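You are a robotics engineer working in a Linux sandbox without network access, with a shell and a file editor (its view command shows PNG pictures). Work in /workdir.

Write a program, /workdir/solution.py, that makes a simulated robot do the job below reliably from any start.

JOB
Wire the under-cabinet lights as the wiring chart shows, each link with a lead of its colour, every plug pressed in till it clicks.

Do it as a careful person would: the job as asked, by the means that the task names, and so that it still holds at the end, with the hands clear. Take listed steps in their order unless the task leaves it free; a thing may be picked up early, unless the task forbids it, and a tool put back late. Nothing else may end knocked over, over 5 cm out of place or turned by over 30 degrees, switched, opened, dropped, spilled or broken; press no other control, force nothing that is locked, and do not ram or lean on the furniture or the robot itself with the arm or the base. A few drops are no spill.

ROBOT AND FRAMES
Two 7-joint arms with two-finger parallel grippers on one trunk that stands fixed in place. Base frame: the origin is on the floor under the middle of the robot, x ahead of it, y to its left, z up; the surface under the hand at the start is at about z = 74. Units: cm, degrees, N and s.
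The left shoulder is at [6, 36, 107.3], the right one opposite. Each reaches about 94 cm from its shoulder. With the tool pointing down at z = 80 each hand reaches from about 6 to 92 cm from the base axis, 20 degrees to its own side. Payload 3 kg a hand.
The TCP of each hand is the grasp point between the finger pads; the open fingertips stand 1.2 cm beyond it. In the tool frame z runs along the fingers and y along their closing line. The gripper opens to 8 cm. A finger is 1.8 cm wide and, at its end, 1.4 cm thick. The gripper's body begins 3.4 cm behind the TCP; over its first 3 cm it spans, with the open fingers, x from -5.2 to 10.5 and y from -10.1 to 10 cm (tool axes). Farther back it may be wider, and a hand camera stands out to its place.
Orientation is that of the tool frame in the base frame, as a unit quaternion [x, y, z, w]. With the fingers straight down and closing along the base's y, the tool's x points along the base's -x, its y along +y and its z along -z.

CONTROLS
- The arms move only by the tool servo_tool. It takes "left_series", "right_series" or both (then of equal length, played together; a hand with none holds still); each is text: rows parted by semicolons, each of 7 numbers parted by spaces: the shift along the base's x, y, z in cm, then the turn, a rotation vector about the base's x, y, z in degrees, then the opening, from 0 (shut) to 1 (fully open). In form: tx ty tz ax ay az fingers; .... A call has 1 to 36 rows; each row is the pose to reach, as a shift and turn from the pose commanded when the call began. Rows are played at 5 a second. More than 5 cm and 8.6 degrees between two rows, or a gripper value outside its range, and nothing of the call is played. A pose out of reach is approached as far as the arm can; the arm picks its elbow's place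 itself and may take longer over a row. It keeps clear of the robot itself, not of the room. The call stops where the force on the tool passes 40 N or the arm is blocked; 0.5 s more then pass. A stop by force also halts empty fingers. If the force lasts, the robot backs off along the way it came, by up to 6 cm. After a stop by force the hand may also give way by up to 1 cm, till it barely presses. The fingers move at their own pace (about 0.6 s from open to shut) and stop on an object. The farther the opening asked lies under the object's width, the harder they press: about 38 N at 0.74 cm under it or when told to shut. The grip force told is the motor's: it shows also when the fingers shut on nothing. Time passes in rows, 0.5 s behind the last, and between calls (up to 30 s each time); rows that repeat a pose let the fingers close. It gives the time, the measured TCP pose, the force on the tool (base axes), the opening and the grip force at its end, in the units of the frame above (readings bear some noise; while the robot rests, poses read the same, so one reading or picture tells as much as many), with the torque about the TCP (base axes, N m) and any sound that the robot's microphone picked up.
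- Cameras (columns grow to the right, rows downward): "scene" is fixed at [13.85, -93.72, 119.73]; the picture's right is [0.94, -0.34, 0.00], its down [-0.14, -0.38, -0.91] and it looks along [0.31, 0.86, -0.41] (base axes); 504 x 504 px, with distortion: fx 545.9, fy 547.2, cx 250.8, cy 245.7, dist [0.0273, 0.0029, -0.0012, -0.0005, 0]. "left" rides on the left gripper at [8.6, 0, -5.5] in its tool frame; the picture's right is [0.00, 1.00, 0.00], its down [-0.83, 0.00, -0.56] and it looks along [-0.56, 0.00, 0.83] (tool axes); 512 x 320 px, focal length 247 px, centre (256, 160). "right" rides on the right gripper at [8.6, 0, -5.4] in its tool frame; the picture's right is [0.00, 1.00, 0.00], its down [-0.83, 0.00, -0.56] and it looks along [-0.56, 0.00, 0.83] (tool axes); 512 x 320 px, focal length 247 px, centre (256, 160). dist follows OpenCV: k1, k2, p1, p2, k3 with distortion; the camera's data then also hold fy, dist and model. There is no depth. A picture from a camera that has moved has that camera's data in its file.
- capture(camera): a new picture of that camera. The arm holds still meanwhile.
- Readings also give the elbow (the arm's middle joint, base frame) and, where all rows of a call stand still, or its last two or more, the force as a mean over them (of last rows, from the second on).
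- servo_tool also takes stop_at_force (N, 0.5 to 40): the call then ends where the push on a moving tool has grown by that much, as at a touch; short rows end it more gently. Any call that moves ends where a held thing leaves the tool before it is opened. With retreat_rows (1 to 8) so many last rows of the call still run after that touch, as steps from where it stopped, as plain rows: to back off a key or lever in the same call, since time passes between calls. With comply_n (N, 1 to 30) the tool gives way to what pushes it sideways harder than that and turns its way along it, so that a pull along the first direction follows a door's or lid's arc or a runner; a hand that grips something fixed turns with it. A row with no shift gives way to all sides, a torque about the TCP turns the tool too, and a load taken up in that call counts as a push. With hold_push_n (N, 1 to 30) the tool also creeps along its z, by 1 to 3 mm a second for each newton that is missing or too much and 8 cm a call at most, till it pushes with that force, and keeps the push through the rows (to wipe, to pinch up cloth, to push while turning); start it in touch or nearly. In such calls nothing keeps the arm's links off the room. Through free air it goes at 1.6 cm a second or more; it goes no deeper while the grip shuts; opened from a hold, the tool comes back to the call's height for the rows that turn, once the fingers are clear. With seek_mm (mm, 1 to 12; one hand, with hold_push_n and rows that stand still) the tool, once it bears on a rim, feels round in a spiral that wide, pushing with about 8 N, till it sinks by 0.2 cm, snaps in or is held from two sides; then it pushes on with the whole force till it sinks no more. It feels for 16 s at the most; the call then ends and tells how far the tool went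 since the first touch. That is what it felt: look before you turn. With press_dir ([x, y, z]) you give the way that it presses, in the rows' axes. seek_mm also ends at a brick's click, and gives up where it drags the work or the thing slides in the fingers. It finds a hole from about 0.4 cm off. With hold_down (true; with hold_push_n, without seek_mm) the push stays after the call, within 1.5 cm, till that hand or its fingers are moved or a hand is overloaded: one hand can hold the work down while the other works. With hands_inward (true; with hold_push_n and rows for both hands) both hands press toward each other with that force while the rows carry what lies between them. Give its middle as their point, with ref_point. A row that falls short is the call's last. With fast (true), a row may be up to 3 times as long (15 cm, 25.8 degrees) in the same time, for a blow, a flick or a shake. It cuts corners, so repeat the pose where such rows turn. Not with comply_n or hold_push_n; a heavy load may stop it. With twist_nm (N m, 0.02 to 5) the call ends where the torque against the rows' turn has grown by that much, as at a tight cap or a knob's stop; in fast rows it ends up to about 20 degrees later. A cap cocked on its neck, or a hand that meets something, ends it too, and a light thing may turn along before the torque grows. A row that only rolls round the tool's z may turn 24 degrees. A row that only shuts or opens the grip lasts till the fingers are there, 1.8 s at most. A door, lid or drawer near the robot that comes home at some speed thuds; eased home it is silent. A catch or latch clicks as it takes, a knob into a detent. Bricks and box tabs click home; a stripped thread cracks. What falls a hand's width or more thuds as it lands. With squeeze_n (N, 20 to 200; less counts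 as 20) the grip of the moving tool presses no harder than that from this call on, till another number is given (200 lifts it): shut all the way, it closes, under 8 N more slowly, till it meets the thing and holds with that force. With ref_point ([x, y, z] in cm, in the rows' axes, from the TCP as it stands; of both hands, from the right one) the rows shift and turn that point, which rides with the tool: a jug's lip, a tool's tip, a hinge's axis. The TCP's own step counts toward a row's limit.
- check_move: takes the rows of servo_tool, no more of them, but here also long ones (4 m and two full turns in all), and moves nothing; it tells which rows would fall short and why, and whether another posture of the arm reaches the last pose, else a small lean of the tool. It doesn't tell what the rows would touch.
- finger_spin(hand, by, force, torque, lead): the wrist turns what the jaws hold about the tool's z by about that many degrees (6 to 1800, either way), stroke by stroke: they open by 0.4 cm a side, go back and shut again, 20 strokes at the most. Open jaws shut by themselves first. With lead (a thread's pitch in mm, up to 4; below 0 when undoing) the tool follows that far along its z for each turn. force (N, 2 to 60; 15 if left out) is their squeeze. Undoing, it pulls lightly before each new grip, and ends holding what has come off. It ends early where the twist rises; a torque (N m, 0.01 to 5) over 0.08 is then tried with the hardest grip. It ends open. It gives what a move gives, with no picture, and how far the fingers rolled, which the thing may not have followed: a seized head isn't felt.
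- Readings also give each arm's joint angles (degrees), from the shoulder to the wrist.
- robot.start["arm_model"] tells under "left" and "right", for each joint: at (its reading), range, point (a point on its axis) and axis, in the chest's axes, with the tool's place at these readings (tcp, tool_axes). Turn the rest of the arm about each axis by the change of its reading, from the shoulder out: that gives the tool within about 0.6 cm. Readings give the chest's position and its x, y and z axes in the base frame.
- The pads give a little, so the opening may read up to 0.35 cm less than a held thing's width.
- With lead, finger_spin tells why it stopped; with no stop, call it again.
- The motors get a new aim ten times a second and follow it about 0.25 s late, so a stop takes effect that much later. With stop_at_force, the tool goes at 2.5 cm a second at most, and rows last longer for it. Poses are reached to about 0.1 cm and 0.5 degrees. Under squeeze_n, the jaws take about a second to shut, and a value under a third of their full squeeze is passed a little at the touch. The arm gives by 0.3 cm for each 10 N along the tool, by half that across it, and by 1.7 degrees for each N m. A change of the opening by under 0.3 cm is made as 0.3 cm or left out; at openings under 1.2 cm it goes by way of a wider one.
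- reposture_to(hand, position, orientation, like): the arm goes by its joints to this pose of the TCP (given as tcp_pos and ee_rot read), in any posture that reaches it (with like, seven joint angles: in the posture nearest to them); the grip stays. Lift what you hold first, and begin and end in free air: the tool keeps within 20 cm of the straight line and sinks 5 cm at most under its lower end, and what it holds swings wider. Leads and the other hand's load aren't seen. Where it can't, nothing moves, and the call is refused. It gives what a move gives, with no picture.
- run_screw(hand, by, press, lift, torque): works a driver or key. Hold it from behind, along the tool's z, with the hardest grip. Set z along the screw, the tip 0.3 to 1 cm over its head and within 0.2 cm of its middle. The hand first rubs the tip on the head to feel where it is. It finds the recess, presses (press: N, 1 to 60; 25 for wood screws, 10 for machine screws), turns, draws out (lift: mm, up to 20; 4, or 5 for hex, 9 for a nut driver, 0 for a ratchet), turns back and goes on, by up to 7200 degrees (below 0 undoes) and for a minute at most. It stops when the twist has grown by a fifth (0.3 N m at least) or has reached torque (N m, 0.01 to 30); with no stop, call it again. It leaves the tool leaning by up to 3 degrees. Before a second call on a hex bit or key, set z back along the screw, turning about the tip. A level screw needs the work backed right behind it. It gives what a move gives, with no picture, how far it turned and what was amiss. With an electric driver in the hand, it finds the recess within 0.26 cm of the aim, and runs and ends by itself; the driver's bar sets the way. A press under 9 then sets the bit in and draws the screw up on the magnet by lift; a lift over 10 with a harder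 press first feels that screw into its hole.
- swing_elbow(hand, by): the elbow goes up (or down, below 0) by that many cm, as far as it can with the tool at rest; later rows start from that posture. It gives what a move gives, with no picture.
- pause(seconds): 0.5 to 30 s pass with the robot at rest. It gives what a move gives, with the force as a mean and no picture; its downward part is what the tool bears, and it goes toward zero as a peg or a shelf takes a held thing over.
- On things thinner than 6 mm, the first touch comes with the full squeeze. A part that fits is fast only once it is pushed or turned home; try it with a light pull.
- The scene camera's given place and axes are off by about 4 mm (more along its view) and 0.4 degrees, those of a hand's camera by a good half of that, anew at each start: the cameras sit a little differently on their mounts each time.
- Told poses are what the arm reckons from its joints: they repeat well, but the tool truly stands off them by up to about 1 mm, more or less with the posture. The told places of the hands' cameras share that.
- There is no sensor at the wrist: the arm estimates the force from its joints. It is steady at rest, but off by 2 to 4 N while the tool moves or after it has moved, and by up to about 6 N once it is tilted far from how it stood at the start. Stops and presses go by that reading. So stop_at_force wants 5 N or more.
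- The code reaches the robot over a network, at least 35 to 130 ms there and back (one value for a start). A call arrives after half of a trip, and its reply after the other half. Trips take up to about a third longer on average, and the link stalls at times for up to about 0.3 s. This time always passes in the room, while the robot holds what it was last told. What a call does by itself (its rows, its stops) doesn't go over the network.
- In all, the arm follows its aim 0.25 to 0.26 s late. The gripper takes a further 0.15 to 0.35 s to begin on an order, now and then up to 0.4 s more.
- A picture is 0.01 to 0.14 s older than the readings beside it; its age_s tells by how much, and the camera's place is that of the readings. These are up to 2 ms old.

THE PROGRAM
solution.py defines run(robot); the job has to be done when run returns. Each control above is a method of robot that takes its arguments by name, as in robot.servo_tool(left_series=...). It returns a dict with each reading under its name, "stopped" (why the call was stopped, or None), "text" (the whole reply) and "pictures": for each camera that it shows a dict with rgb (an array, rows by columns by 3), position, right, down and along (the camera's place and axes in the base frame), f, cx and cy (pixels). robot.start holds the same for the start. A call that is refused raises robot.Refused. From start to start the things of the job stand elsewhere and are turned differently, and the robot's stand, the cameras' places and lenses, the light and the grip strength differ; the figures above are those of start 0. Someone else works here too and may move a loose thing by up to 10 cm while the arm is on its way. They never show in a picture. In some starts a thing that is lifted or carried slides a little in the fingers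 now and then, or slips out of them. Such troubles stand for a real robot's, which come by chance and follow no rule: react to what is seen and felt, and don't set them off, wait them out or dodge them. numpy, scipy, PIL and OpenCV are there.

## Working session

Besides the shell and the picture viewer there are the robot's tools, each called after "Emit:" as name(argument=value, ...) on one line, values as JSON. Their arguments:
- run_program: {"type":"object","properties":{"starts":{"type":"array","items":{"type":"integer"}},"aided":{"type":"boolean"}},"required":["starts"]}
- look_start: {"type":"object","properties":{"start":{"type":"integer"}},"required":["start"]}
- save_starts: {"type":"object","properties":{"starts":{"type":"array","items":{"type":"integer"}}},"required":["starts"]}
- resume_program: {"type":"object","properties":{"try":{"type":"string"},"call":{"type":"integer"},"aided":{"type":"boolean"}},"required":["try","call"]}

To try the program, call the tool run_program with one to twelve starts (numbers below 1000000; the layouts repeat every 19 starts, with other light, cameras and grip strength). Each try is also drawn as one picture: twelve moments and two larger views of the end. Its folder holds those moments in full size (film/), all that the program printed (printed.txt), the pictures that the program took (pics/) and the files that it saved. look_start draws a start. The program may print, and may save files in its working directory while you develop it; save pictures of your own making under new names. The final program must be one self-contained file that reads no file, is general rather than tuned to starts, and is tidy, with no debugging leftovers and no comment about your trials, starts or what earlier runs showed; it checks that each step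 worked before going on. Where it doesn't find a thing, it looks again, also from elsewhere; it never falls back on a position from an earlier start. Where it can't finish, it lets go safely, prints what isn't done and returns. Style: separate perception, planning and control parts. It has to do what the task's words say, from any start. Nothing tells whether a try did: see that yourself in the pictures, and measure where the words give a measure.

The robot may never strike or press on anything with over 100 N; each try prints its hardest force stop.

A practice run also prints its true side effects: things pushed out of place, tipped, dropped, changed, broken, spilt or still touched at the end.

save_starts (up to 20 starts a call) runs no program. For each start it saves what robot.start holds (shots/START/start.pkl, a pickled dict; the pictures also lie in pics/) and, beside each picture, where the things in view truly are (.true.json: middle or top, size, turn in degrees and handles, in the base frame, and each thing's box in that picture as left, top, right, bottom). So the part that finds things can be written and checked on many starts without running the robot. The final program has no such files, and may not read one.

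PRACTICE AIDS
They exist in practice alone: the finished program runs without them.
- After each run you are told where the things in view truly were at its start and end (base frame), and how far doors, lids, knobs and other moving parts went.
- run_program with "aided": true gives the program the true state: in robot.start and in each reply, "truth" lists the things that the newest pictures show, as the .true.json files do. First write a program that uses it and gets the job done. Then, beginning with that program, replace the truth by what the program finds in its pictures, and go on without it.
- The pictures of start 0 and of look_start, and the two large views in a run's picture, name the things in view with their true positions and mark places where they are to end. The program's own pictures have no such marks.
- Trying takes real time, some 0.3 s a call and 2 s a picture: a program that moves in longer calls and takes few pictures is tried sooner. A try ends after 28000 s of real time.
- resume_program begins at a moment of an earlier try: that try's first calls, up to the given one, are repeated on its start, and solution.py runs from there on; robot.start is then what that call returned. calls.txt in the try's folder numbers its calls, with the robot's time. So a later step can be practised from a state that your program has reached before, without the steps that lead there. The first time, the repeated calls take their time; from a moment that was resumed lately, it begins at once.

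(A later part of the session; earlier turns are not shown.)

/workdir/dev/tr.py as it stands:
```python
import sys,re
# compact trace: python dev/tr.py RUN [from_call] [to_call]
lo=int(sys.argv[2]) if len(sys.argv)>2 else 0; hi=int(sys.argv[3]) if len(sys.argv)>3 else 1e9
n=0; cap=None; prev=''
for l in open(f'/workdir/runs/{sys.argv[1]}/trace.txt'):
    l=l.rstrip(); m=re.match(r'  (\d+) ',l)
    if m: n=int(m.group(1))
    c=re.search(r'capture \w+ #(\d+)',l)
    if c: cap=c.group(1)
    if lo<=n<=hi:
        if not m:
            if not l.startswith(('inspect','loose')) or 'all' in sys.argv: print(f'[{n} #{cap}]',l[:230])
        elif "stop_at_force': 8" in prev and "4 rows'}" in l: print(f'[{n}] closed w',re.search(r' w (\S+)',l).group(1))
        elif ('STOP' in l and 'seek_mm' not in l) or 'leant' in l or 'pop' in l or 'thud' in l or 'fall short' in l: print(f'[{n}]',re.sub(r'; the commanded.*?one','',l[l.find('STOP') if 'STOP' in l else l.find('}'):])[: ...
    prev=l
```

Emit:
run_program(starts=[80,83,92,93,91,76,81,84,85,86,90,79], aided=true)

```text
start 80: the program ran to its end; ended at 733 s after 323 calls; force stops 0; side effects: none; picture: runs/021_start80/film.png
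truly, at the start (base frame, cm): black link lead middle [51.8, 34.7, 74.3]; black barrel plug middle [60.5, 35.4, 74.6], turned -100.0 degrees; black barrel plug middle [59.7, 31.0, 74.6], turned -100.0 degrees; red link lead middle [52.3, 15.1, 74.5]; red barrel plug middle [61.0, 17.2, 74.6], turned -91.0 degrees; red barrel plug middle [60.5, 12.1, 74.7], turned -94.0 degrees; white link lead middle [53.1, 10.1, 74.3]; white barrel plug middle [61.5, 7.6, 74.6], turned -121.0 degrees; white barrel plug middle [59.1, 3.8, 74.6], turned -122.0 degrees; white link lead middle [50.7, -11.6, 74.3]; white barrel plug middle [59.4, -10.5, 74.6], turned -97.0 degrees; white barrel plug middle [58.8, -14.9, 74.6], turned -97.0 degrees; white link lead middle [44.9, -41.8, 74.3]; white barrel plug middle [50.6, -35.2, 74.6], turned -56.0 degrees; white barrel plug middle [53.1, -39.0, 74.6], turned -56.0 degrees; blue link lead middle [50.8, -25.0, 74.3]
truly, at the end (base frame, cm): black link lead middle [70.2, 19.0, 88.2]; black barrel plug middle [69.0, 16.3, 79.9], turned 70.0 degrees; black barrel plug middle [68.9, 23.5, 80.2], turned 50.0 degrees; red link lead middle [67.9, 6.9, 87.2]; red barrel plug middle [68.9, 9.6, 79.9], turned 150.0 degrees; red barrel plug middle [68.8, 1.8, 79.9], turned 69.0 degrees; white link lead middle [67.6, -14.0, 87.0]; white barrel plug middle [68.9, -10.8, 79.8], turned 150.0 degrees; white barrel plug middle [68.8, -19.2, 79.2], turned 90.0 degrees; white link lead middle [74.0, -5.7, 84.5]; white barrel plug middle [76.9, -11.0, 79.3], turned 91.0 degrees; white barrel plug middle [68.8, -6.6, 79.9], turned 29.0 degrees; white link lead middle [75.2, 1.6, 81.4]; white barrel plug middle [76.8, 3.1, 79.4], turned 79.0 degrees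; white barrel plug middle [68.8, -2.3, 79.9], turned 30.0 degrees; blue link lead middle [74.2, -32.8, 85.6]

start 83: the program ran to its end; ended at 692 s after 307 calls; force stops 0; side effects: none; picture: runs/021_start83/film.png
truly, at the start (base frame, cm): black link lead middle [40.3, 30.7, 74.3]; black barrel plug middle [47.4, 35.8, 74.6], turned -69.0 degrees; black barrel plug middle [49.0, 31.6, 74.6], turned -69.0 degrees; red link lead middle [47.8, 27.5, 74.3]; red barrel plug middle [56.4, 29.8, 74.6], turned -95.0 degrees; red barrel plug middle [56.0, 25.3, 74.6], turned -95.0 degrees; white link lead middle [43.1, 13.6, 74.3]; white barrel plug middle [51.8, 12.5, 74.6], turned -112.0 degrees; white barrel plug middle [50.0, 8.3, 74.6], turned -112.0 degrees; white link lead middle [48.3, -0.8, 74.3]; white barrel plug middle [55.8, 3.7, 74.6], turned -74.0 degrees; white barrel plug middle [57.1, -0.7, 74.6], turned -74.0 degrees; white link lead middle [45.3, -27.2, 74.3]; white barrel plug middle [53.5, -24.1, 74.6], turned -84.0 degrees; white barrel plug middle [54.0, -28.6, 74.6], turned -84.0 degrees; blue link lead middle [44.3, -14.4, 74.3]
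truly, at the end (base frame, cm): black link lead middle [63.3, 30.8, 87.6]; black barrel plug middle [63.9, 33.5, 80.2], turned 151.0 degrees; black barrel plug middle [63.9, 26.3, 79.8], turned 70.0 degrees; red link lead middle [61.8, 16.8, 86.9]; red barrel plug middle [63.9, 19.7, 79.8], turned 151.0 degrees; red barrel plug middle [63.8, 11.8, 79.9], turned 91.0 degrees; white link lead middle [70.2, 10.7, 80.9]; white barrel plug middle [72.0, 13.0, 79.3], turned 80.0 degrees; white barrel plug middle [63.8, 7.6, 79.9], turned 40.0 degrees; white link lead middle [68.5, -2.0, 82.5]; white barrel plug middle [63.9, 3.4, 79.8], turned 140.0 degrees; white barrel plug middle [71.9, -1.0, 79.2], turned 92.0 degrees; white link lead middle [63.4, -4.5, 87.3]; white barrel plug middle [63.9, -0.9, 79.9], turned 140.0 degrees; white barrel plug middle [63.8, -9.2, 79.2], turned 99.0 degrees; blue link lead middle [69.1, -22.8, 85.6]

start 92: the program ran to its end; ended at 775 s after 356 calls; force stops 0; side effects: none; picture: runs/021_start92/film.png
truly, at the start (base frame, cm): black link lead middle [39.1, 24.0, 74.3]; black barrel plug middle [47.2, 27.1, 74.6], turned -84.0 degrees; black barrel plug middle [47.7, 22.6, 74.6], turned -84.0 degrees; red link lead middle [38.0, 11.1, 74.4]; red barrel plug middle [46.7, 11.7, 74.6], turned -101.0 degrees; red barrel plug middle [45.7, 7.3, 74.7], turned -101.0 degrees; white link lead middle [45.3, 6.5, 74.3]; white barrel plug middle [53.1, 10.3, 74.6], turned -79.0 degrees; white barrel plug middle [54.0, 5.9, 74.6], turned -79.0 degrees; white link lead middle [46.4, -0.3, 74.3]; white barrel plug middle [55.1, -0.8, 74.6], turned -108.0 degrees; white barrel plug middle [53.7, -5.1,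 74.6], turned -108.0 degrees; white link lead middle [47.7, -40.4, 74.3]; white barrel plug middle [56.3, -39.0, 74.6], turned -95.0 degrees; white barrel plug middle [55.9, -43.4, 74.6], turned -95.0 degrees; blue link lead middle [35.5, -20.4, 74.3]
truly, at the end (base frame, cm): black link lead middle [62.4, 21.2, 87.4]; black barrel plug middle [63.9, 23.4, 80.2], turned 151.0 degrees; black barrel plug middle [63.9, 16.3, 79.8], turned 111.0 degrees; red link lead middle [61.3, 6.0, 85.0]; red barrel plug middle [63.9, 9.7, 79.8], turned 150.0 degrees; red barrel plug middle [63.9, 1.8, 79.8], turned 91.0 degrees; white link lead middle [63.8, -14.6, 87.3]; white barrel plug middle [63.9, -10.8, 79.8], turned 141.0 degrees; white barrel plug middle [63.8, -19.2, 79.3], turned 101.0 degrees; white link lead middle [69.7, -5.8, 82.7]; white barrel plug middle [63.8, -6.6, 79.8], turned -159.0 degrees; white barrel plug middle [71.9, -11.0, 79.3], turned 90.0 degrees; white link lead middle [69.5, -2.2, 84.0]; white barrel plug middle [71.9, 3.0, 79.2], turned 80.0 degrees; white barrel plug middle [63.8, -2.4, 79.9], turned 30.0 degrees; blue link lead middle [68.6, -34.6, 87.3]

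start 93: the program ran to its end; ended at 737 s after 321 calls; force stops 0; side effects: none; picture: runs/021_start93/film.png
truly, at the start (base frame, cm): black link lead middle [41.8, 37.4, 74.3]; black barrel plug middle [50.5, 37.5, 74.6], turned -105.0 degrees; black barrel plug middle [49.4, 33.1, 74.6], turned -105.0 degrees; red link lead middle [38.3, 22.7, 74.3]; red barrel plug middle [45.2, 28.0, 74.6], turned -67.0 degrees; red barrel plug middle [47.0, 23.9, 74.6], turned -67.0 degrees; white link lead middle [40.1, 13.4, 74.3]; white barrel plug middle [48.8, 13.9, 74.6], turned -101.0 degrees; white barrel plug middle [47.9, 9.5, 74.7], turned -101.0 degrees; white link lead middle [48.3, 10.1, 74.3]; white barrel plug middle [56.9, 8.4, 74.6], turned -115.0 degrees; white barrel plug middle [55.0, 4.4, 74.6], turned -115.0 degrees; white link lead middle [44.4, -29.6, 74.3]; white barrel plug middle [52.1, -25.6, 74.6], turned -78.0 degrees; white barrel plug middle [53.1, -30.0, 74.6], turned -77.0 degrees; blue link lead middle [39.7, -17.9, 74.3]
truly, at the end (base frame, cm): black link lead middle [64.6, 29.1, 88.3]; black barrel plug middle [63.9, 26.3, 79.8], turned 90.0 degrees; black barrel plug middle [63.9, 33.5, 80.2], turned 40.0 degrees; red link lead middle [62.6, 16.9, 87.2]; red barrel plug middle [63.9, 19.6, 79.8], turned 151.0 degrees; red barrel plug middle [63.8, 11.8, 79.9], turned 79.0 degrees; white link lead middle [69.2, 4.4, 84.4]; white barrel plug middle [71.9, -1.0, 79.2], turned 90.0 degrees; white barrel plug middle [63.8, 3.4, 79.9], turned 40.0 degrees; white link lead middle [70.3, 9.7, 81.2]; white barrel plug middle [72.0, 13.0, 79.3], turned 80.0 degrees; white barrel plug middle [63.9, 7.6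, 79.8], turned 40.0 degrees; white link lead middle [62.7, -4.1, 87.0]; white barrel plug middle [63.9, -0.8, 79.8], turned 141.0 degrees; white barrel plug middle [63.8, -9.2, 79.3], turned 100.0 degrees; blue link lead middle [68.6, -24.7, 87.3]

start 91: the program ran to its end; ended at 860 s after 377 calls; force stops 0; side effects: none; picture: runs/021_start91/film.png
truly, at the start (base frame, cm): black link lead middle [37.2, 40.4, 74.3]; black barrel plug middle [45.8, 41.9, 74.6], turned -95.0 degrees; black barrel plug middle [45.4, 37.4, 74.6], turned -95.0 degrees; red link lead middle [40.7, 25.7, 74.3]; red barrel plug middle [48.7, 29.1, 74.6], turned -82.0 degrees; red barrel plug middle [49.4, 24.6, 74.6], turned -82.0 degrees; white link lead middle [45.3, 14.1, 74.3]; white barrel plug middle [53.9, 15.4, 74.6], turned -96.0 degrees; white barrel plug middle [53.4, 10.9, 74.6], turned -96.0 degrees; white link lead middle [47.0, -3.5, 74.3]; white barrel plug middle [55.4, -1.0, 74.6], turned -88.0 degrees; white barrel plug middle [55.5, -5.5, 74.6], turned -88.0 degrees; white link lead middle [42.4, -18.0, 74.3]; white barrel plug middle [50.6, -21.1, 74.6], turned -125.0 degrees; white barrel plug middle [48.0, -24.8, 74.6], turned -125.0 degrees; blue link lead middle [47.1, -11.1, 74.3]
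truly, at the end (base frame, cm): black link lead middle [64.8, 29.1, 88.2]; black barrel plug middle [63.9, 26.3, 79.8], turned 89.0 degrees; black barrel plug middle [63.9, 33.5, 80.2], turned 50.0 degrees; red link lead middle [64.0, 16.4, 87.4]; red barrel plug middle [63.9, 19.7, 79.8], turned 150.0 degrees; red barrel plug middle [63.9, 11.8, 79.8], turned 70.0 degrees; white link lead middle [70.4, 11.7, 81.4]; white barrel plug middle [71.8, 13.1, 79.4], turned 79.0 degrees; white barrel plug middle [63.9, 7.6, 79.8], turned 39.0 degrees; white link lead middle [68.5, -1.9, 82.6]; white barrel plug middle [63.9, 3.4, 79.8], turned 160.0 degrees; white barrel plug middle [71.8, -1.0, 79.3], turned 89.0 degrees; white link lead middle [64.2, -4.6, 87.1]; white barrel plug middle [63.9, -0.8, 79.8], turned 140.0 degrees; white barrel plug middle [63.9, -9.2, 79.2], turned 80.0 degrees; blue link lead middle [68.7, -24.7, 87.3]

start 76: the program ran to its end; ended at 1700 s after 885 calls; force stops 0; side effects: none; picture: runs/021_start76/film.png
truly, at the start (base frame, cm): black link lead middle [31.7, 18.5, 74.3]; black barrel plug middle [37.2, 25.3, 74.6], turned -54.0 degrees; black barrel plug middle [39.8, 21.6, 74.6], turned -54.0 degrees; red link lead middle [30.0, 6.7, 74.3]; red barrel plug middle [38.6, 7.8, 74.6], turned -97.0 degrees; red barrel plug middle [38.1, 3.4, 74.6], turned -97.0 degrees; white link lead middle [31.4, -2.5, 74.3]; white barrel plug middle [39.8, -5.0, 74.6], turned -121.0 degrees; white barrel plug middle [37.5, -8.8, 74.6], turned -121.0 degrees; white link lead middle [35.5, -18.9, 74.3]; white barrel plug middle [44.0, -16.8, 74.6], turned -91.0 degrees; white barrel plug middle [43.9, -21.3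, 74.6], turned -91.0 degrees; white link lead middle [34.2, -43.2, 74.3]; white barrel plug middle [43.0, -42.8, 74.6], turned -102.0 degrees; white barrel plug middle [42.0, -47.2, 74.6], turned -102.0 degrees; blue link lead middle [38.9, -32.1, 74.3]
truly, at the end (base frame, cm): black link lead middle [53.3, 15.7, 87.7]; black barrel plug middle [53.9, 18.4, 80.2], turned 151.0 degrees; black barrel plug middle [53.9, 11.3, 79.8], turned 70.0 degrees; red link lead middle [54.9, 0.2, 88.0]; red barrel plug middle [54.0, -3.2, 79.9], turned 89.0 degrees; red barrel plug middle [53.9, 4.7, 79.8], turned 39.0 degrees; white link lead middle [60.3, -4.8, 81.2]; white barrel plug middle [61.9, -2.0, 79.2], turned 80.0 degrees; white barrel plug middle [53.9, -7.4, 79.8], turned 40.0 degrees; white link lead middle [59.7, -11.2, 84.0]; white barrel plug middle [62.0, -16.0, 79.3], turned 90.0 degrees; white barrel plug middle [53.8, -11.6, 79.8], turned -20.0 degrees; white link lead middle [56.5, -20.8, 85.5]; white barrel plug middle [53.8, -24.2, 79.2], turned 180.0 degrees; white barrel plug middle [53.9, -15.9, 79.9], turned 130.0 degrees; blue link lead middle [49.2, -38.2, 78.1]
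Not done: the blue link between corner IN and range OUT.

start 81: the program ran to its end; ended at 684 s after 300 calls; force stops 0; side effects: none; picture: runs/021_start81/film.png
truly, at the start (base frame, cm): black link lead middle [35.6, 27.0, 74.3]; black barrel plug middle [43.3, 31.1, 74.6], turned -77.0 degrees; black barrel plug middle [44.4, 26.7, 74.6], turned -77.0 degrees; red link lead middle [40.2, 11.7, 74.3]; red barrel plug middle [47.6, 16.2, 74.6], turned -74.0 degrees; red barrel plug middle [48.9, 11.9, 74.6], turned -74.0 degrees; white link lead middle [42.8, 3.9, 74.3]; white barrel plug middle [51.5, 4.5, 74.6], turned -100.0 degrees; white barrel plug middle [50.7, 0.1, 74.6], turned -100.0 degrees; white link lead middle [37.4, -10.7, 74.3]; white barrel plug middle [45.2, -6.7, 74.6], turned -77.0 degrees; white barrel plug middle [46.2, -11.1, 74.6], turned -77.0 degrees; white link lead middle [39.1, -37.2, 74.3]; white barrel plug middle [47.8, -37.7, 74.6], turned -108.0 degrees; white barrel plug middle [46.4, -42.0, 74.6], turned -108.0 degrees; blue link lead middle [43.6, -24.2, 74.3]
truly, at the end (base frame, cm): black link lead middle [58.9, 20.5, 87.7]; black barrel plug middle [58.9, 23.4, 80.2], turned 150.0 degrees; black barrel plug middle [59.0, 16.3, 79.9], turned 72.0 degrees; red link lead middle [59.0, 5.1, 88.0]; red barrel plug middle [58.9, 1.8, 79.8], turned 89.0 degrees; red barrel plug middle [58.9, 9.7, 79.8], turned -20.0 degrees; white link lead middle [63.6, -12.0, 82.8]; white barrel plug middle [58.9, -6.6, 79.8], turned 150.0 degrees; white barrel plug middle [67.0, -11.0, 79.3], turned 87.0 degrees; white link lead middle [64.6, -2.6, 83.2]; white barrel plug middle [67.0, 3.0, 79.3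], turned 82.0 degrees; white barrel plug middle [58.9, -2.4, 79.8], turned -20.0 degrees; white link lead middle [58.6, -14.4, 87.2]; white barrel plug middle [58.9, -10.8, 79.8], turned 141.0 degrees; white barrel plug middle [58.8, -19.2, 79.3], turned 80.0 degrees; blue link lead middle [64.0, -34.2, 87.2]

start 84: the program ran to its end; ended at 706 s after 312 calls; force stops 0; side effects: none; picture: runs/021_start84/film.png
truly, at the start (base frame, cm): black link lead middle [31.8, 35.8, 74.3]; black barrel plug middle [40.3, 37.4, 74.6], turned -94.0 degrees; black barrel plug middle [40.0, 32.9, 74.6], turned -94.0 degrees; red link lead middle [31.7, 19.3, 74.3]; red barrel plug middle [39.7, 22.7, 74.6], turned -82.0 degrees; red barrel plug middle [40.3, 18.2, 74.6], turned -82.0 degrees; white link lead middle [30.5, 8.4, 74.3]; white barrel plug middle [37.4, 13.7, 74.6], turned -67.0 degrees; white barrel plug middle [39.2, 9.5, 74.6], turned -68.0 degrees; white link lead middle [34.1, 2.1, 74.3]; white barrel plug middle [42.8, 3.3, 74.6], turned -96.0 degrees; white barrel plug middle [42.1, -1.2, 74.6], turned -96.0 degrees; white link lead middle [38.0, -33.5, 74.3]; white barrel plug middle [43.5, -26.7, 74.6], turned -54.0 degrees; white barrel plug middle [46.1, -30.3, 74.6], turned -54.0 degrees; blue link lead middle [32.9, -16.8, 74.3]
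truly, at the end (base frame, cm): black link lead middle [55.8, 29.1, 88.0]; black barrel plug middle [53.9, 26.3, 79.8], turned 69.0 degrees; black barrel plug middle [54.0, 33.5, 80.3], turned 80.0 degrees; red link lead middle [53.0, 16.9, 87.3]; red barrel plug middle [53.9, 19.7, 79.8], turned 150.0 degrees; red barrel plug middle [53.9, 11.8, 79.8], turned 89.0 degrees; white link lead middle [60.3, 11.7, 81.4]; white barrel plug middle [61.9, 13.1, 79.5], turned 79.0 degrees; white barrel plug middle [53.9, 7.6, 79.8], turned 30.0 degrees; white link lead middle [59.2, 4.4, 84.4]; white barrel plug middle [61.9, -1.0, 79.3], turned 91.0 degrees; white barrel plug middle [53.8, 3.4, 79.9], turned 39.0 degrees; white link lead middle [53.6, -4.3, 87.0]; white barrel plug middle [53.9, -0.8, 79.8], turned 150.0 degrees; white barrel plug middle [53.9, -9.2, 79.3], turned 92.0 degrees; blue link lead middle [60.2, -23.0, 86.1]

start 85: the program ran to its end; ended at 814 s after 351 calls; force stops 0; side effects: none; picture: runs/021_start85/film.png
truly, at the start (base frame, cm): black link lead middle [34.9, 44.7, 74.3]; black barrel plug middle [43.6, 44.1, 74.6], turned -109.0 degrees; black barrel plug middle [42.1, 39.8, 74.6], turned -109.0 degrees; red link lead middle [30.9, 25.2, 74.3]; red barrel plug middle [39.6, 25.1, 74.6], turned -105.0 degrees; red barrel plug middle [38.4, 20.8, 74.6], turned -105.0 degrees; white link lead middle [37.7, 11.7, 74.3]; white barrel plug middle [45.3, 16.0, 74.6], turned -75.0 degrees; white barrel plug middle [46.4, 11.7, 74.6], turned -75.0 degrees; white link lead middle [32.2, 0.6, 74.3]; white barrel plug middle [39.4, 5.6, 74.6], turned -70.0 degrees; white barrel plug middle [40.9, 1.4, 74.6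], turned -70.0 degrees; white link lead middle [26.6, -31.2, 74.3]; white barrel plug middle [32.8, -25.1, 74.6], turned -60.0 degrees; white barrel plug middle [35.1, -28.9, 74.6], turned -60.0 degrees; blue link lead middle [34.5, -17.5, 74.3]
truly, at the end (base frame, cm): black link lead middle [54.9, 29.0, 88.2]; black barrel plug middle [54.0, 26.3, 79.8], turned 72.0 degrees; black barrel plug middle [53.9, 33.5, 80.2], turned 40.0 degrees; red link lead middle [54.9, 15.0, 88.0]; red barrel plug middle [53.8, 11.8, 79.9], turned 89.0 degrees; red barrel plug middle [53.9, 19.6, 80.0], turned 49.0 degrees; white link lead middle [59.2, 4.3, 84.5]; white barrel plug middle [62.0, -1.0, 79.3], turned 90.0 degrees; white barrel plug middle [53.8, 3.4, 79.9], turned 38.0 degrees; white link lead middle [60.3, 10.7, 81.2]; white barrel plug middle [61.9, 13.0, 79.2], turned 79.0 degrees; white barrel plug middle [53.9, 7.6, 79.8], turned 40.0 degrees; white link lead middle [52.8, -4.1, 86.9]; white barrel plug middle [53.9, -0.8, 79.8], turned 141.0 degrees; white barrel plug middle [53.9, -9.2, 79.2], turned 92.0 degrees; blue link lead middle [58.4, -25.0, 87.4]

start 86: the program ran to its end; ended at 766 s after 328 calls; force stops 0; side effects: none; picture: runs/021_start86/film.png
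truly, at the start (base frame, cm): black link lead middle [41.7, 26.3, 74.5]; black barrel plug middle [48.3, 32.2, 74.6], turned -62.0 degrees; black barrel plug middle [49.9, 28.6, 74.6], turned -60.0 degrees; red link lead middle [43.5, 21.0, 74.4]; red barrel plug middle [52.1, 21.8, 74.6], turned -100.0 degrees; red barrel plug middle [51.5, 17.2, 74.6], turned -100.0 degrees; white link lead middle [50.5, -0.6, 74.3]; white barrel plug middle [57.3, 4.9, 74.6], turned -65.0 degrees; white barrel plug middle [59.2, 0.8, 74.6], turned -65.0 degrees; white link lead middle [53.0, -8.8, 75.0]; white barrel plug middle [61.5, -7.0, 74.6], turned -95.0 degrees; white barrel plug middle [61.0, -11.4, 74.6], turned -95.0 degrees; white link lead middle [53.1, -23.7, 74.3]; white barrel plug middle [61.3, -26.7, 74.6], turned -125.0 degrees; white barrel plug middle [58.7, -30.4, 74.6], turned -125.0 degrees; blue link lead middle [44.3, -11.3, 74.3]
truly, at the end (base frame, cm): black link lead middle [72.1, 25.2, 85.9]; black barrel plug middle [68.9, 28.5, 80.2], turned 150.0 degrees; black barrel plug middle [68.9, 21.3, 79.9], turned 79.0 degrees; red link lead middle [68.8, 11.6, 87.4]; red barrel plug middle [68.9, 14.6, 79.9], turned 151.0 degrees; red barrel plug middle [68.8, 6.8, 79.9], turned 70.0 degrees; white link lead middle [73.5, -6.7, 82.3]; white barrel plug middle [68.8, -1.6, 79.9], turned 160.0 degrees; white barrel plug middle [76.9, -6.0, 79.2], turned 91.0 degrees; white link lead middle [66.0, -8.3, 85.7]; white barrel plug middle [68.9, -5.8, 79.8], turned 150.0 degrees; white barrel plug middle [68.9, -14.2, 79.2], turned 101.0 degrees; white link lead middle [75.2, 3.3, 81.9]; white barrel plug middle [77.0, 8.0, 79.3], turned 81.0 degrees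; white barrel plug middle [68.8, 2.6, 79.9], turned 29.0 degrees; blue link lead middle [74.1, -27.9, 85.7]

start 90: the program ran to its end; ended at 816 s after 363 calls; force stops 0; side effects: none; picture: runs/021_start90/film.png
truly, at the start (base frame, cm): black link lead middle [38.2, 24.0, 74.3]; black barrel plug middle [46.4, 27.1, 74.6], turned -84.0 degrees; black barrel plug middle [46.9, 22.6, 74.6], turned -84.0 degrees; red link lead middle [25.7, 4.1, 74.3]; red barrel plug middle [34.0, 6.5, 74.6], turned -88.0 degrees; red barrel plug middle [34.1, 2.0, 74.6], turned -88.0 degrees; white link lead middle [32.7, -6.8, 74.3]; white barrel plug middle [41.3, -5.5, 74.6], turned -96.0 degrees; white barrel plug middle [40.9, -9.9, 74.6], turned -96.0 degrees; white link lead middle [34.4, -19.5, 74.5]; white barrel plug middle [41.8, -15.1, 74.6], turned -72.0 degrees; white barrel plug middle [43.1, -18.8, 74.7], turned -72.0 degrees; white link lead middle [38.3, -39.5, 74.3]; white barrel plug middle [46.8, -37.3, 74.6], turned -90.0 degrees; white barrel plug middle [46.8, -41.8, 74.6], turned -90.0 degrees; blue link lead middle [37.2, -25.4, 74.3]
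truly, at the end (base frame, cm): black link lead middle [54.5, 15.5, 87.7]; black barrel plug middle [53.9, 18.5, 80.2], turned 140.0 degrees; black barrel plug middle [53.9, 11.3, 79.8], turned 71.0 degrees; red link lead middle [54.5, 0.2, 88.0]; red barrel plug middle [53.9, -3.2, 79.8], turned 90.0 degrees; red barrel plug middle [53.9, 4.7, 79.8], turned 29.0 degrees; white link lead middle [60.0, -6.3, 81.9]; white barrel plug middle [61.9, -2.0, 79.2], turned 80.0 degrees; white barrel plug middle [53.8, -7.4, 79.9], turned 38.0 degrees; white link lead middle [59.0, -11.0, 84.5]; white barrel plug middle [61.9, -16.0, 79.2], turned 89.0 degrees; white barrel plug middle [53.8, -11.6, 79.9], turned 31.0 degrees; white link lead middle [54.2, -19.5, 87.1]; white barrel plug middle [53.9, -15.8, 79.8], turned 140.0 degrees; white barrel plug middle [53.9, -24.2, 79.2], turned 80.0 degrees; blue link lead middle [58.4, -40.0, 87.4]

start 79: the program ran to its end; ended at 1320 s after 613 calls; force stops 0; side effects: none; picture: runs/021_start79/film.png
truly, at the start (base frame, cm): black link lead middle [39.9, 33.9, 74.3]; black barrel plug middle [48.7, 33.9, 74.6], turned -105.0 degrees; black barrel plug middle [47.5, 29.5, 74.6], turned -105.0 degrees; red link lead middle [45.5, 22.7, 74.3]; red barrel plug middle [54.2, 22.7, 74.6], turned -105.0 degrees; red barrel plug middle [53.0, 18.3, 74.6], turned -105.0 degrees; white link lead middle [50.8, 8.2, 74.3]; white barrel plug middle [59.1, 10.9, 74.6], turned -87.0 degrees; white barrel plug middle [59.3, 6.4, 74.6], turned -87.0 degrees; white link lead middle [51.1, -12.1, 74.3]; white barrel plug middle [58.0, -6.8, 74.6], turned -67.0 degrees; white barrel plug middle [59.7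, -10.9, 74.6], turned -67.0 degrees; white link lead middle [43.6, -24.8, 74.3]; white barrel plug middle [52.2, -23.1, 74.6], turned -93.0 degrees; white barrel plug middle [51.9, -27.6, 74.6], turned -93.0 degrees; blue link lead middle [50.3, -21.3, 74.3]
truly, at the end (base frame, cm): black link lead middle [69.8, 24.3, 88.3]; black barrel plug middle [68.9, 21.3, 79.9], turned 89.0 degrees; black barrel plug middle [68.9, 28.6, 80.3], turned 51.0 degrees; red link lead middle [67.0, 12.0, 86.9]; red barrel plug middle [68.9, 14.6, 79.8], turned 150.0 degrees; red barrel plug middle [68.9, 6.8, 79.8], turned 92.0 degrees; white link lead middle [75.2, 6.6, 81.4]; white barrel plug middle [76.9, 8.0, 79.7], turned 90.0 degrees; white barrel plug middle [68.9, 2.6, 79.8], turned 50.0 degrees; white link lead middle [74.5, -0.5, 84.2]; white barrel plug middle [76.9, -6.0, 79.2], turned 89.0 degrees; white barrel plug middle [69.0, -1.6, 79.9], turned 28.0 degrees; white link lead middle [68.8, -9.6, 87.2]; white barrel plug middle [68.9, -5.9, 79.9], turned 139.0 degrees; white barrel plug middle [68.8, -14.2, 79.3], turned 92.0 degrees; blue link lead middle [75.9, -28.3, 84.0]
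```

```bash
cd /workdir && for s in 80 83 92 93 91 76 81 84 85 86 90 79; do echo "## $s: $(grep -E '^(RESEAT|LAY OUT|SETBACK|regrip|seek .* False$)' runs/021_start$s/trace.txt | cut -c1-70 | tr '\n' '|' | cut -c1-900)"; done; python dev/tr.py 021_start79 | grep -v "near\|^\[.*truth\|hover" | cut -c1-200
```

```text
## 80: seek 0.0 [ 0.32 -0.19 -2.53] turned 1.4 w 1.25 True False|regrip 0.15 [ 0.18 -0.04 -2.2 ] [-0.09, -0.13, 0.15] False|regrip 0.35 [ 0.33 -0.08 -2.22] [-0.17, 0.12, 0.21] False|regrip 0.0 [-0.01  0.02 -2.13] [-0.07, -0.22, 0.04] True|seek 0.0 [ 0.01 -0.19 -2.21] turned 2.5 w 1.25 True False|regrip 0.15 [ 0.17  0.28 -2.58] [-0.12, 0.05, 0.13] True|seek 0.0 [-0.05 -0.31 -2.22] turned 2.2 w 1.25 True False|regrip 0.15 [ 0.14  0.14 -2.59] [-0.08, 0.32, 0.16] True|
## 83: 
## 92: RESEAT [-0.64 -0.77  0.  ]|seek 0.0 [ 0.08  0.17 -2.27] turned 3.3 w 1.22 True False|regrip 0.15 [ 0.13  0.02 -2.65] [-0.11, 0.14, 0.09] True|seek 0.0 [-0.28 -0.02 -2.27] turned 2.4 w 1.22 True False|regrip 0.15 [ 0.15 -0.03 -2.47] [-0.24, 0.18, 0.02] True|
## 93: seek 0.0 [ 0.15  0.06 -2.46] turned 2.4 w 1.22 True False|regrip 0.15 [ 0.21  0.15 -3.3 ] [0.51, -0.34, -0.04] True|
## 91: SETBACK something is in the fingers' way|SETBACK something is in the fingers' way|seek 0.0 [-0.65 -0.18 -2.52] turned 2.9 w 1.21 True False|regrip 0.15 [ 0.23 -0.04 -2.42] [0.03, -0.12, 0.1] True|seek 0.0 [-0.15  0.21 -2.56] turned 3.9 w 1.24 True False|regrip 0.15 [ 0.22  0.11 -2.25] [-0.14, -0.13, -0.12] True|seek 0.0 [-0.02 -0.12 -2.22] turned 3.1 w 1.24 True False|regrip 0.15 [ 0.07  0.36 -2.54] [0.12, 0.43, -0.08] True|
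## 76: seek 0.0 [-0.33  0.01 -2.57] turned 2.8 w 1.2 True False|regrip 0.15 [ 0.08 -0.06 -2.58] [0.11, -0.25, 0.19] True|RESEAT [-0.87 -0.5   0.  ]|RESEAT [-0.94  0.34  0.  ]|RESEAT [-0.98  0.17  0.  ]|RESEAT [-0.87  0.5   0.  ]|RESEAT [-0.87  0.5   0.  ]|seek 0.0 [ 0.05 -0.14 -2.46] turned 1.6 w 1.25 True False|regrip 0.15 [ 0.19  0.1  -2.45] [0.04, 0.04, 0.01] True|RESEAT [-0.94  0.34  0.  ]|RESEAT [-0.87  0.5   0.  ]|RESEAT [-0.87  0.5   0.  ]|RESEAT [-1.  0.  0.]|RESEAT [-0.94  0.34  0.  ]|RESEAT [-0.98  0.17  0.  ]|RESEAT [-0.87  0.5   0.  ]|
## 81: 
## 84: seek 0.0 [-0.11  0.03 -2.8 ] turned 4.6 w 1.25 True False|regrip 0.15 [ 0.1   0.05 -2.19] [0.29, 0.1, 0.2] True|
## 85: seek 0.0 [-0.02  0.08 -2.35] turned 5.1 w 1.25 True False|regrip 0.15 [ 0.03 -0.19 -2.46] [-0.28, -0.06, 0.02] True|seek 0.0 [-0.1  -0.16 -2.13] turned 1.5 w 1.22 True False|SETBACK the plug has slipped in the fingers|
## 86: seek 0.0 [-0.25 -0.1  -2.5 ] turned 4.5 w 1.2 True False|regrip 0.15 [ 0.17 -0.02 -2.31] [-0.08, -0.22, -0.01] True|SETBACK the plug is no longer where it was|
## 90: RESEAT [-0.94  0.34  0.  ]|seek 0.0 [ 0.19 -0.09 -2.27] turned 1.9 w 1.25 True False|regrip 0.15 [ 0.11  0.01 -2.53] [-0.17, -0.07, 0.01] True|seek 0.0 [ 0.11 -0.1  -2.53] turned 3.1 w 1.23 True False|regrip 0.15 [ 0.2   0.17 -2.51] [0.28, 0.34, 0.17] True|
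## 79: seek 0.0 [-0.3  0.  -2.5] turned 1.2 w 1.22 True False|regrip 0.15 [ 0.13  0.08 -2.25] [-0.03, 0.24, -0.19] False|regrip 0.35 [ 0.44  0.02 -2.28] [-0.15, 0.02, -0.17] False|regrip 0.0 [ 0.12  0.08 -2.29] [-0.12, -0.03, -0.21] False|SETBACK the plug does not go home|RESEAT [-0.87 -0.5   0.  ]|RESEAT [-0.87 -0.5   0.  ]|RESEAT [-0.87 -0.5   0.  ]|seek 0.0 [-0.05  0.22 -2.33] turned 2.6 w 1.22 True False|regrip 0.15 [ 0.09 -0.13 -2.57] [-0.08, -0.04, 0.06] True|RESEAT [-0.87 -0.5   0.  ]|seek 0.0 [ 0.08  0.08 -2.47] turned 2.3 w 1.65 True False|regrip 0.15 [ 0.17 -0.13 -2.66] [0.03, -0.19, 0.15] True|RESEAT [-0.94 -0.34  0.  ]|seek 0.0 [ 0.03 -0.28 -2.8 ] turned 4.4 w 1.22 True False|regrip 0.15 [ 0.2  -0.01 -2.15] [0.31, 0.24, 0.43] True|seek 0.0 [ 0.25  0.04 -2.4 ] turned 2.9 w 1.22 True False|regrip 0.15 [ 0.22 -0.02 -2.18] [-0.18, -0.16, -0.05] True|seek 0.0 [ 0.09 -0.15 -2.17] turned 1
[30 #9] board [64.99  1.03 74.01 -0.09] 22 23 {'left': array([ 0.08,  0.08,  0.25, -0.08,  0.14, -0.04]), 'right': array([-0.22, -0.  ,  0.4 , -0.04, -0.02, -0.13])}
[30 #9] ===== ('white', 'hub 2', 'range IN') 0
[33] } left hand would fall short: row 10, 11, 12 (row 10: joint 7 at its end (1 is at the shoulder); short by 0.1 cm and 18.0 degrees; another posture of the arm reaches the 
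[35 #9] transfer left 2.16 slant 40 offset 0.93 droll 180 grasp z [ 0.7   0.32 -0.64] end z [ 0.32 -0.56 -0.77] 67 goal y [-0.87 -0.5   0.  ]
[44 #11] seek 0.0 [ 0.   -0.06 -2.78] turned 1.6 w 1.22 True True
[47 #11] ===== ('white', 'hub 2', 'range IN') 0
[57 #15] free [([-2.9, -7.3, 1.7], [-0.53, 0.57, -0.63], -37, 0.99), ([-5.7, 5.4, 0.8], [1.0, 0.07, 0.0], 2, 0.99), ([-6.0, 9.8, 0.8], [1.0, 0.05, 0.03], -5, 0.95), ([-6.3, 6.1, 9.1], [0.76, -0.25, 0.
[61 #15] transfer right 2.36 slant 34 offset 0.93 droll 180 grasp z [-0.    0.5  -0.87] end z [ 0.56  0.   -0.83] 35 goal y [-0. -1.  0.]
[70 #17] seek 0.0 [-0.36 -0.08 -2.98] turned 5.5 w 1.22 True True
[73 #17] ===== ('white', 'hub 1', 'sink IN') 0
[75] } right hand would fall short: row 9, 10, 11, 12 (row 9: joint 3, 7 at its end (1 is at the shoulder); short by 0.3 cm and 85.0 degrees; another posture of the arm reache
[78 #17] transfer left 2.52 slant 40 offset 0.93 droll 180 grasp z [ 0.76  0.06 -0.64] end z [ 0.32 -0.56 -0.77] 105 goal y [-0.87 -0.5   0.  ]
[88 #19] seek 0.0 [-0.08  0.16 -2.8 ] turned 2.7 w 1.22 True True
[91 #19] ===== ('white', 'hub 1', 'sink IN') 0
[101 #23] free [([-3.6, -3.2, 1.7], [-0.59, 0.53, -0.61], 56, 0.99), ([3.5, 1.7, 6.8], [-0.43, -0.01, 0.9], -35, 0.57), ([-0.6, 4.7, 10.9], [0.25, 0.11, -0.96], -19, 0.56)]
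[105 #23] transfer right 2.35 slant 34 offset 0.93 droll 90 grasp z [-0.07  0.48 -0.87] end z [ 0.55 -0.1  -0.83] 27 goal y [-0.98  0.17  0.  ]
[114 #25] seek 0.0 [-0.3  0.  -2.5] turned 1.2 w 1.22 True False
[118] STOP stopped in row 21 (right hand): the force on the tool changed by as much as was asked; the commanded pose now lies on the row's line, as far along as the tool got
[118 #25] regrip 0.15 [ 0.13  0.08 -2.25] [-0.03, 0.24, -0.19] False
[122] STOP stopped in row 19 (right hand): the force on the tool changed by as much as was asked; the commanded pose now lies on the row's line, as far along as the tool got
[122 #25] regrip 0.35 [ 0.44  0.02 -2.28] [-0.15, 0.02, -0.17] False
[126] STOP stopped in row 20 (right hand): the force on the tool changed by as much as was asked; the commanded pose now lies on the row's line, as far along as the tool got
[126 #25] regrip 0.0 [ 0.12  0.08 -2.29] [-0.12, -0.03, -0.21] False
[132 #25] SETBACK the plug does not go home
[133 #26] ===== ('white', 'hub 1', 'sink IN') 1
[143 #30] free [([-0.8, -3.3, 1.4], [-0.2, 0.79, -0.58], 24, 0.99)]
[143 #30] RESEAT [-0.87 -0.5   0.  ]
[147 #30] transfer left 1.4 slant 42 offset 0.93 droll 180 grasp z [ 0.47 -0.47 -0.74] end z [ 0.33 -0.58 -0.74] 66 goal y [-0.87 -0.5   0.  ]
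[152] } t=335/569 [68.2, 3.39, 82.48] w 1.22 F [1.4, 2.3, -0.5] q [77, 60, -55, 105, 120, 40, -96]  heard: pop
[155 #31] seek 0.0 [-0.06  0.1  -2.87] turned 2.5 w 1.22 True True
[177 #37] ===== ('white', 'hub 1', 'sink IN') 2
[188 #41] free [([-0.9, -1.7, 1.6], [-0.26, 0.75, -0.6], 32, 0.99), ([0.2, -4.4, 9.6], [-0.68, -0.33, -0.65], 1, 0.72), ([1.7, 1.5, 10.9], [-0.67, -0.1, 0.74], 16, 0.54)]
[188 #41] RESEAT [-0.87 -0.5   0.  ]
[191 #41] transfer left 1.39 slant 50 offset 0.93 droll 180 grasp z [ 0.38 -0.66 -0.64] end z [ 0.38 -0.66 -0.64] 63 goal y [-0.87 -0.5   0.  ]
[196] } t=420/697 [68.33, 3.46, 82.54] w 1.22 F [2.5, 2.1, 1.2] q [-108, -58, 126, 107, 126, 55, -115]  heard: pop
[199 #42] seek 0.0 [-0.02  0.14 -2.77] turned 2.4 w 1.22 True True
[221 #48] ===== ('white', 'hub 1', 'sink IN') 3
[232 #52] free [([-0.9, -1.7, 1.6], [-0.24, 0.77, -0.59], 30, 0.99)]
[232 #52] RESEAT [-0.87 -0.5   0.  ]
[235 #52] transfer left 1.49 slant 50 offset 0.93 droll 180 grasp z [ 0.54 -0.54 -0.64] end z [ 0.38 -0.66 -0.64] 63 goal y [-0.87 -0.5   0.  ]
[240] } t=505/838 [68.19, 3.31, 82.52] w 1.25 F [0.0, 2.5, -0.8] q [-102, -60, 125, 107, 134, 43, -106]  heard: pop
[243 #53] seek 0.0 [-0.05  0.22 -2.33] turned 2.6 w 1.22 True False
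[248] STOP stopped in row 19 (left hand): the force on the tool changed by as much as was asked; the commanded pose now lies on the row's line, as far along as the tool got hea
[248 #53] regrip 0.15 [ 0.09 -0.13 -2.57] [-0.08, -0.04, 0.06] True
[270 #59] ===== ('white', 'hub 1', 'sink IN') 4
[281 #63] free [([-0.9, -1.7, 1.6], [-0.27, 0.74, -0.61], 33, 0.99), ([1.4, 1.7, 11.1], [-0.66, -0.18, 0.73], 15, 0.51)]
[281 #63] RESEAT [-0.87 -0.5   0.  ]
[285 #63] transfer right 2.16 slant 34 offset 0.55 droll 150 grasp z [ 0.48 -0.28 -0.83] end z [ 0.43 -0.36 -0.83] 64 goal y [-0.94 -0.34  0.  ]
[290] } t=614/1018 [68.42, 2.84, 82.46] w 1.68 F [1.4, 0.5, -2.4] q [60, 52, -30, 91, -19, 32, 88]  heard: pop
[293 #64] seek 0.0 [ 0.08  0.08 -2.47] turned 2.3 w 1.65 True False
[297] STOP stopped in row 19 (right hand): the force on the tool changed by as much as was asked; the commanded pose now lies on the row's line, as far along as the tool got he
[297 #64] regrip 0.15 [ 0.17 -0.13 -2.66] [0.03, -0.19, 0.15] True
[318 #70] ===== ('white', 'hub 1', 'sink IN') 5
[329 #74] free [([-0.8, -2.3, 1.6], [-0.21, 0.79, -0.57], 28, 0.99), ([1.9, 1.6, 10.6], [-0.76, -0.11, 0.64], 8, 0.53)]
[329 #74] RESEAT [-0.94 -0.34  0.  ]
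[333 #74] transfer right 1.93 slant 50 offset 0.55 droll 150 grasp z [ 0.59 -0.49 -0.64] end z [ 0.59 -0.49 -0.64] 65 goal y [-0.94 -0.34  0.  ]
[338] } t=706/1169 [68.44, 3.12, 82.56] w 1.22 F [0.0, 0.6, -2.5] q [86, 80, -64, 85, 20, 41, 83]  heard: pop
[341 #75] seek 0.0 [-0.02  0.01 -2.73] turned 1.5 w 1.22 True True
[362 #81] ===== ('red', 'dimmer OUT', 'hub IN') 0
[382 #85] transfer right 1.76 slant 40 offset 0.93 droll 0 grasp z [ 0.72 -0.27 -0.64] end z [ 0.32  0.56 -0.77] 63 goal y [-0.87  0.5   0.  ]
[391 #87] seek 0.0 [ 0.09 -0.03 -2.75] turned 1.9 w 1.22 True True
[394 #87] ===== ('red', 'dimmer OUT', 'hub IN') 0
[405 #91] free [([-3.7, 18.5, 1.6], [-0.61, -0.51, -0.6], 24, 0.99)]
[408 #91] transfer left 1.23 slant 50 offset 0.93 droll 180 grasp z [ 0.13 -0.3  -0.94] end z [ 0.77  0.   -0.64] 44 goal y [-0. -1.  0.]
[417 #93] seek 0.0 [-0.13 -0.08 -2.75] turned 1.3 w 1.22 True True
[420 #93] ===== ('black', 'driver OUT', 'dimmer IN') 0
[422 #93] transfer left 3.57 slant -65 offset -0.93 droll 0 grasp z [ 0.41 -0.11 -0.91] end z [ 0.69 -0.58 -0.42] 20 goal y [-0.64 -0.77  0.  ]
[432 #95] seek 0.0 [ 0.    0.25 -2.68] turned 3.7 w 1.22 True True
[435 #95] ===== ('black', 'driver OUT', 'dimmer IN') 0
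[445 #99] free [([-0.8, 21.8, 2.0], [-0.4, 0.41, -0.82], -34, 0.98), ([9.8, 15.3, 2.5], [-0.5, 0.75, 0.44], 34, 0.74)]
[449 #99] transfer right 2.42 slant -72 offset -0.93 droll 0 grasp z [ 0.71  0.03 -0.71] end z [ 0.95  0.   -0.31] 48 goal y [ 0. -1.  0.]
[458 #101] seek 0.0 [ 0.02  0.12 -2.78] turned 2.0 w 1.22 True True
[461 #101] ===== ('blue', 'corner IN', 'range OUT') 0
[463] } right hand would fall short: row 10, 11, 12 (row 10: joint 7 at its end (1 is at the shoulder); short by 0.8 cm and 124.0 degrees; another posture of the arm reaches th
[465] } right hand would fall short: row 9, 10, 11, 12 (row 9: joint 7 at its end (1 is at the shoulder); short by 0.9 cm and 146.0 degrees; another posture of the arm reaches 
[467] } right hand would fall short: row 9, 10, 11, 12 (row 9: joint 7 at its end (1 is at the shoulder); short by 0.9 cm and 142.0 degrees; another posture of the arm reaches 
[469 #101] transfer right 3.71 slant -65 offset -0.93 droll 0 grasp z [ 0.37  0.21 -0.91] end z [ 0.69 -0.58 -0.42] 65 goal y [-0.64 -0.77  0.  ]
[474] closed w 1.22
[479 #103] seek 0.0 [-0.03 -0.02 -2.52] turned 2.2 w 1.22 True True
[482 #103] ===== ('blue', 'corner IN', 'range OUT') 0
[492 #107] free [([-2.6, -34.3, 1.6], [-0.67, 0.14, -0.72], 10, 0.89)]
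[495 #107] transfer right 1.27 slant 42 offset 0.93 droll 180 grasp z [-0.02  0.07 -1.  ] end z [ 0.43  0.51 -0.74] 39 goal y [ 0.77 -0.64  0.  ]
[500] closed w 1.22
[504 #109] seek 0.0 [ 0.03 -0.28 -2.8 ] turned 4.4 w 1.22 True False
[508] STOP stopped in row 17 (right hand): the force on the tool changed by as much as was asked; the commanded pose now lies on the row's line, as far along as the tool got he
[508 #109] regrip 0.15 [ 0.2  -0.01 -2.15] [0.31, 0.24, 0.43] True
[511 #109] ===== ('white', 'hub 1', 'sink IN') 6
[522 #113] free [([0.1, -1.1, 3.6], [-0.32, 0.42, -0.85], 37, 0.91)]
[525 #113] transfer left 4.62 slant 28 offset 0.93 droll 90 grasp z [ 0.16  0.41 -0.9 ] end z [ 0.47  0.   -0.88] 17 goal y [-1.  0.  0.]
[534 #115] seek 0.0 [ 0.25  0.04 -2.4 ] turned 2.9 w 1.22 True False
[538] STOP stopped in row 21 (left hand): the force on the tool changed by as much as was asked; the commanded pose now lies on the row's line, as far along as the tool got hea
[538 #115] regrip 0.15 [ 0.22 -0.02 -2.18] [-0.18, -0.16, -0.05] True
[541 #115] ===== ('white', 'hub 3', 'nook IN') 0
[543] } left hand would fall short: row 9, 10, 11, 12 (row 9: joint 7 at its end (1 is at the shoulder); short by 0.6 cm and 61.0 degrees; another posture of the arm reaches th
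[546 #115] transfer right 2.64 slant -58 offset -0.93 droll 180 grasp z [ 0.53 -0.05 -0.85] end z [ 0.55  0.65 -0.53] 87 goal y [-0.77  0.64  0.  ]
[556 #117] seek 0.0 [ 0.09 -0.15 -2.17] turned 1.5 w 1.22 False False
[559 #117] seek -0.7 [-0.04 -0.36 -2.29] turned 2.4 w 1.22 True False
[563] STOP stopped in row 17 (right hand): the force on the tool changed by as much as was asked; the commanded pose now lies on the row's line, as far along as the tool got he
[563 #117] regrip 0.15 [ 0.24  0.05 -2.44] [-0.1, -0.06, 0.06] True
[566 #117] ===== ('white', 'hub 3', 'nook IN') 0
[576 #121] free [([-2.5, -0.8, 1.6], [-0.65, -0.42, -0.64], 21, 0.95)]
[580 #121] transfer left 0.58 slant 50 offset 0.93 droll 180 grasp z [ 0.12 -0.25 -0.96] end z [ 0.77  0.   -0.64] 61 goal y [-0. -1.  0.]
[589 #123] seek 0.0 [ 0.01  0.01 -2.78] turned 2.1 w 1.22 True True
```

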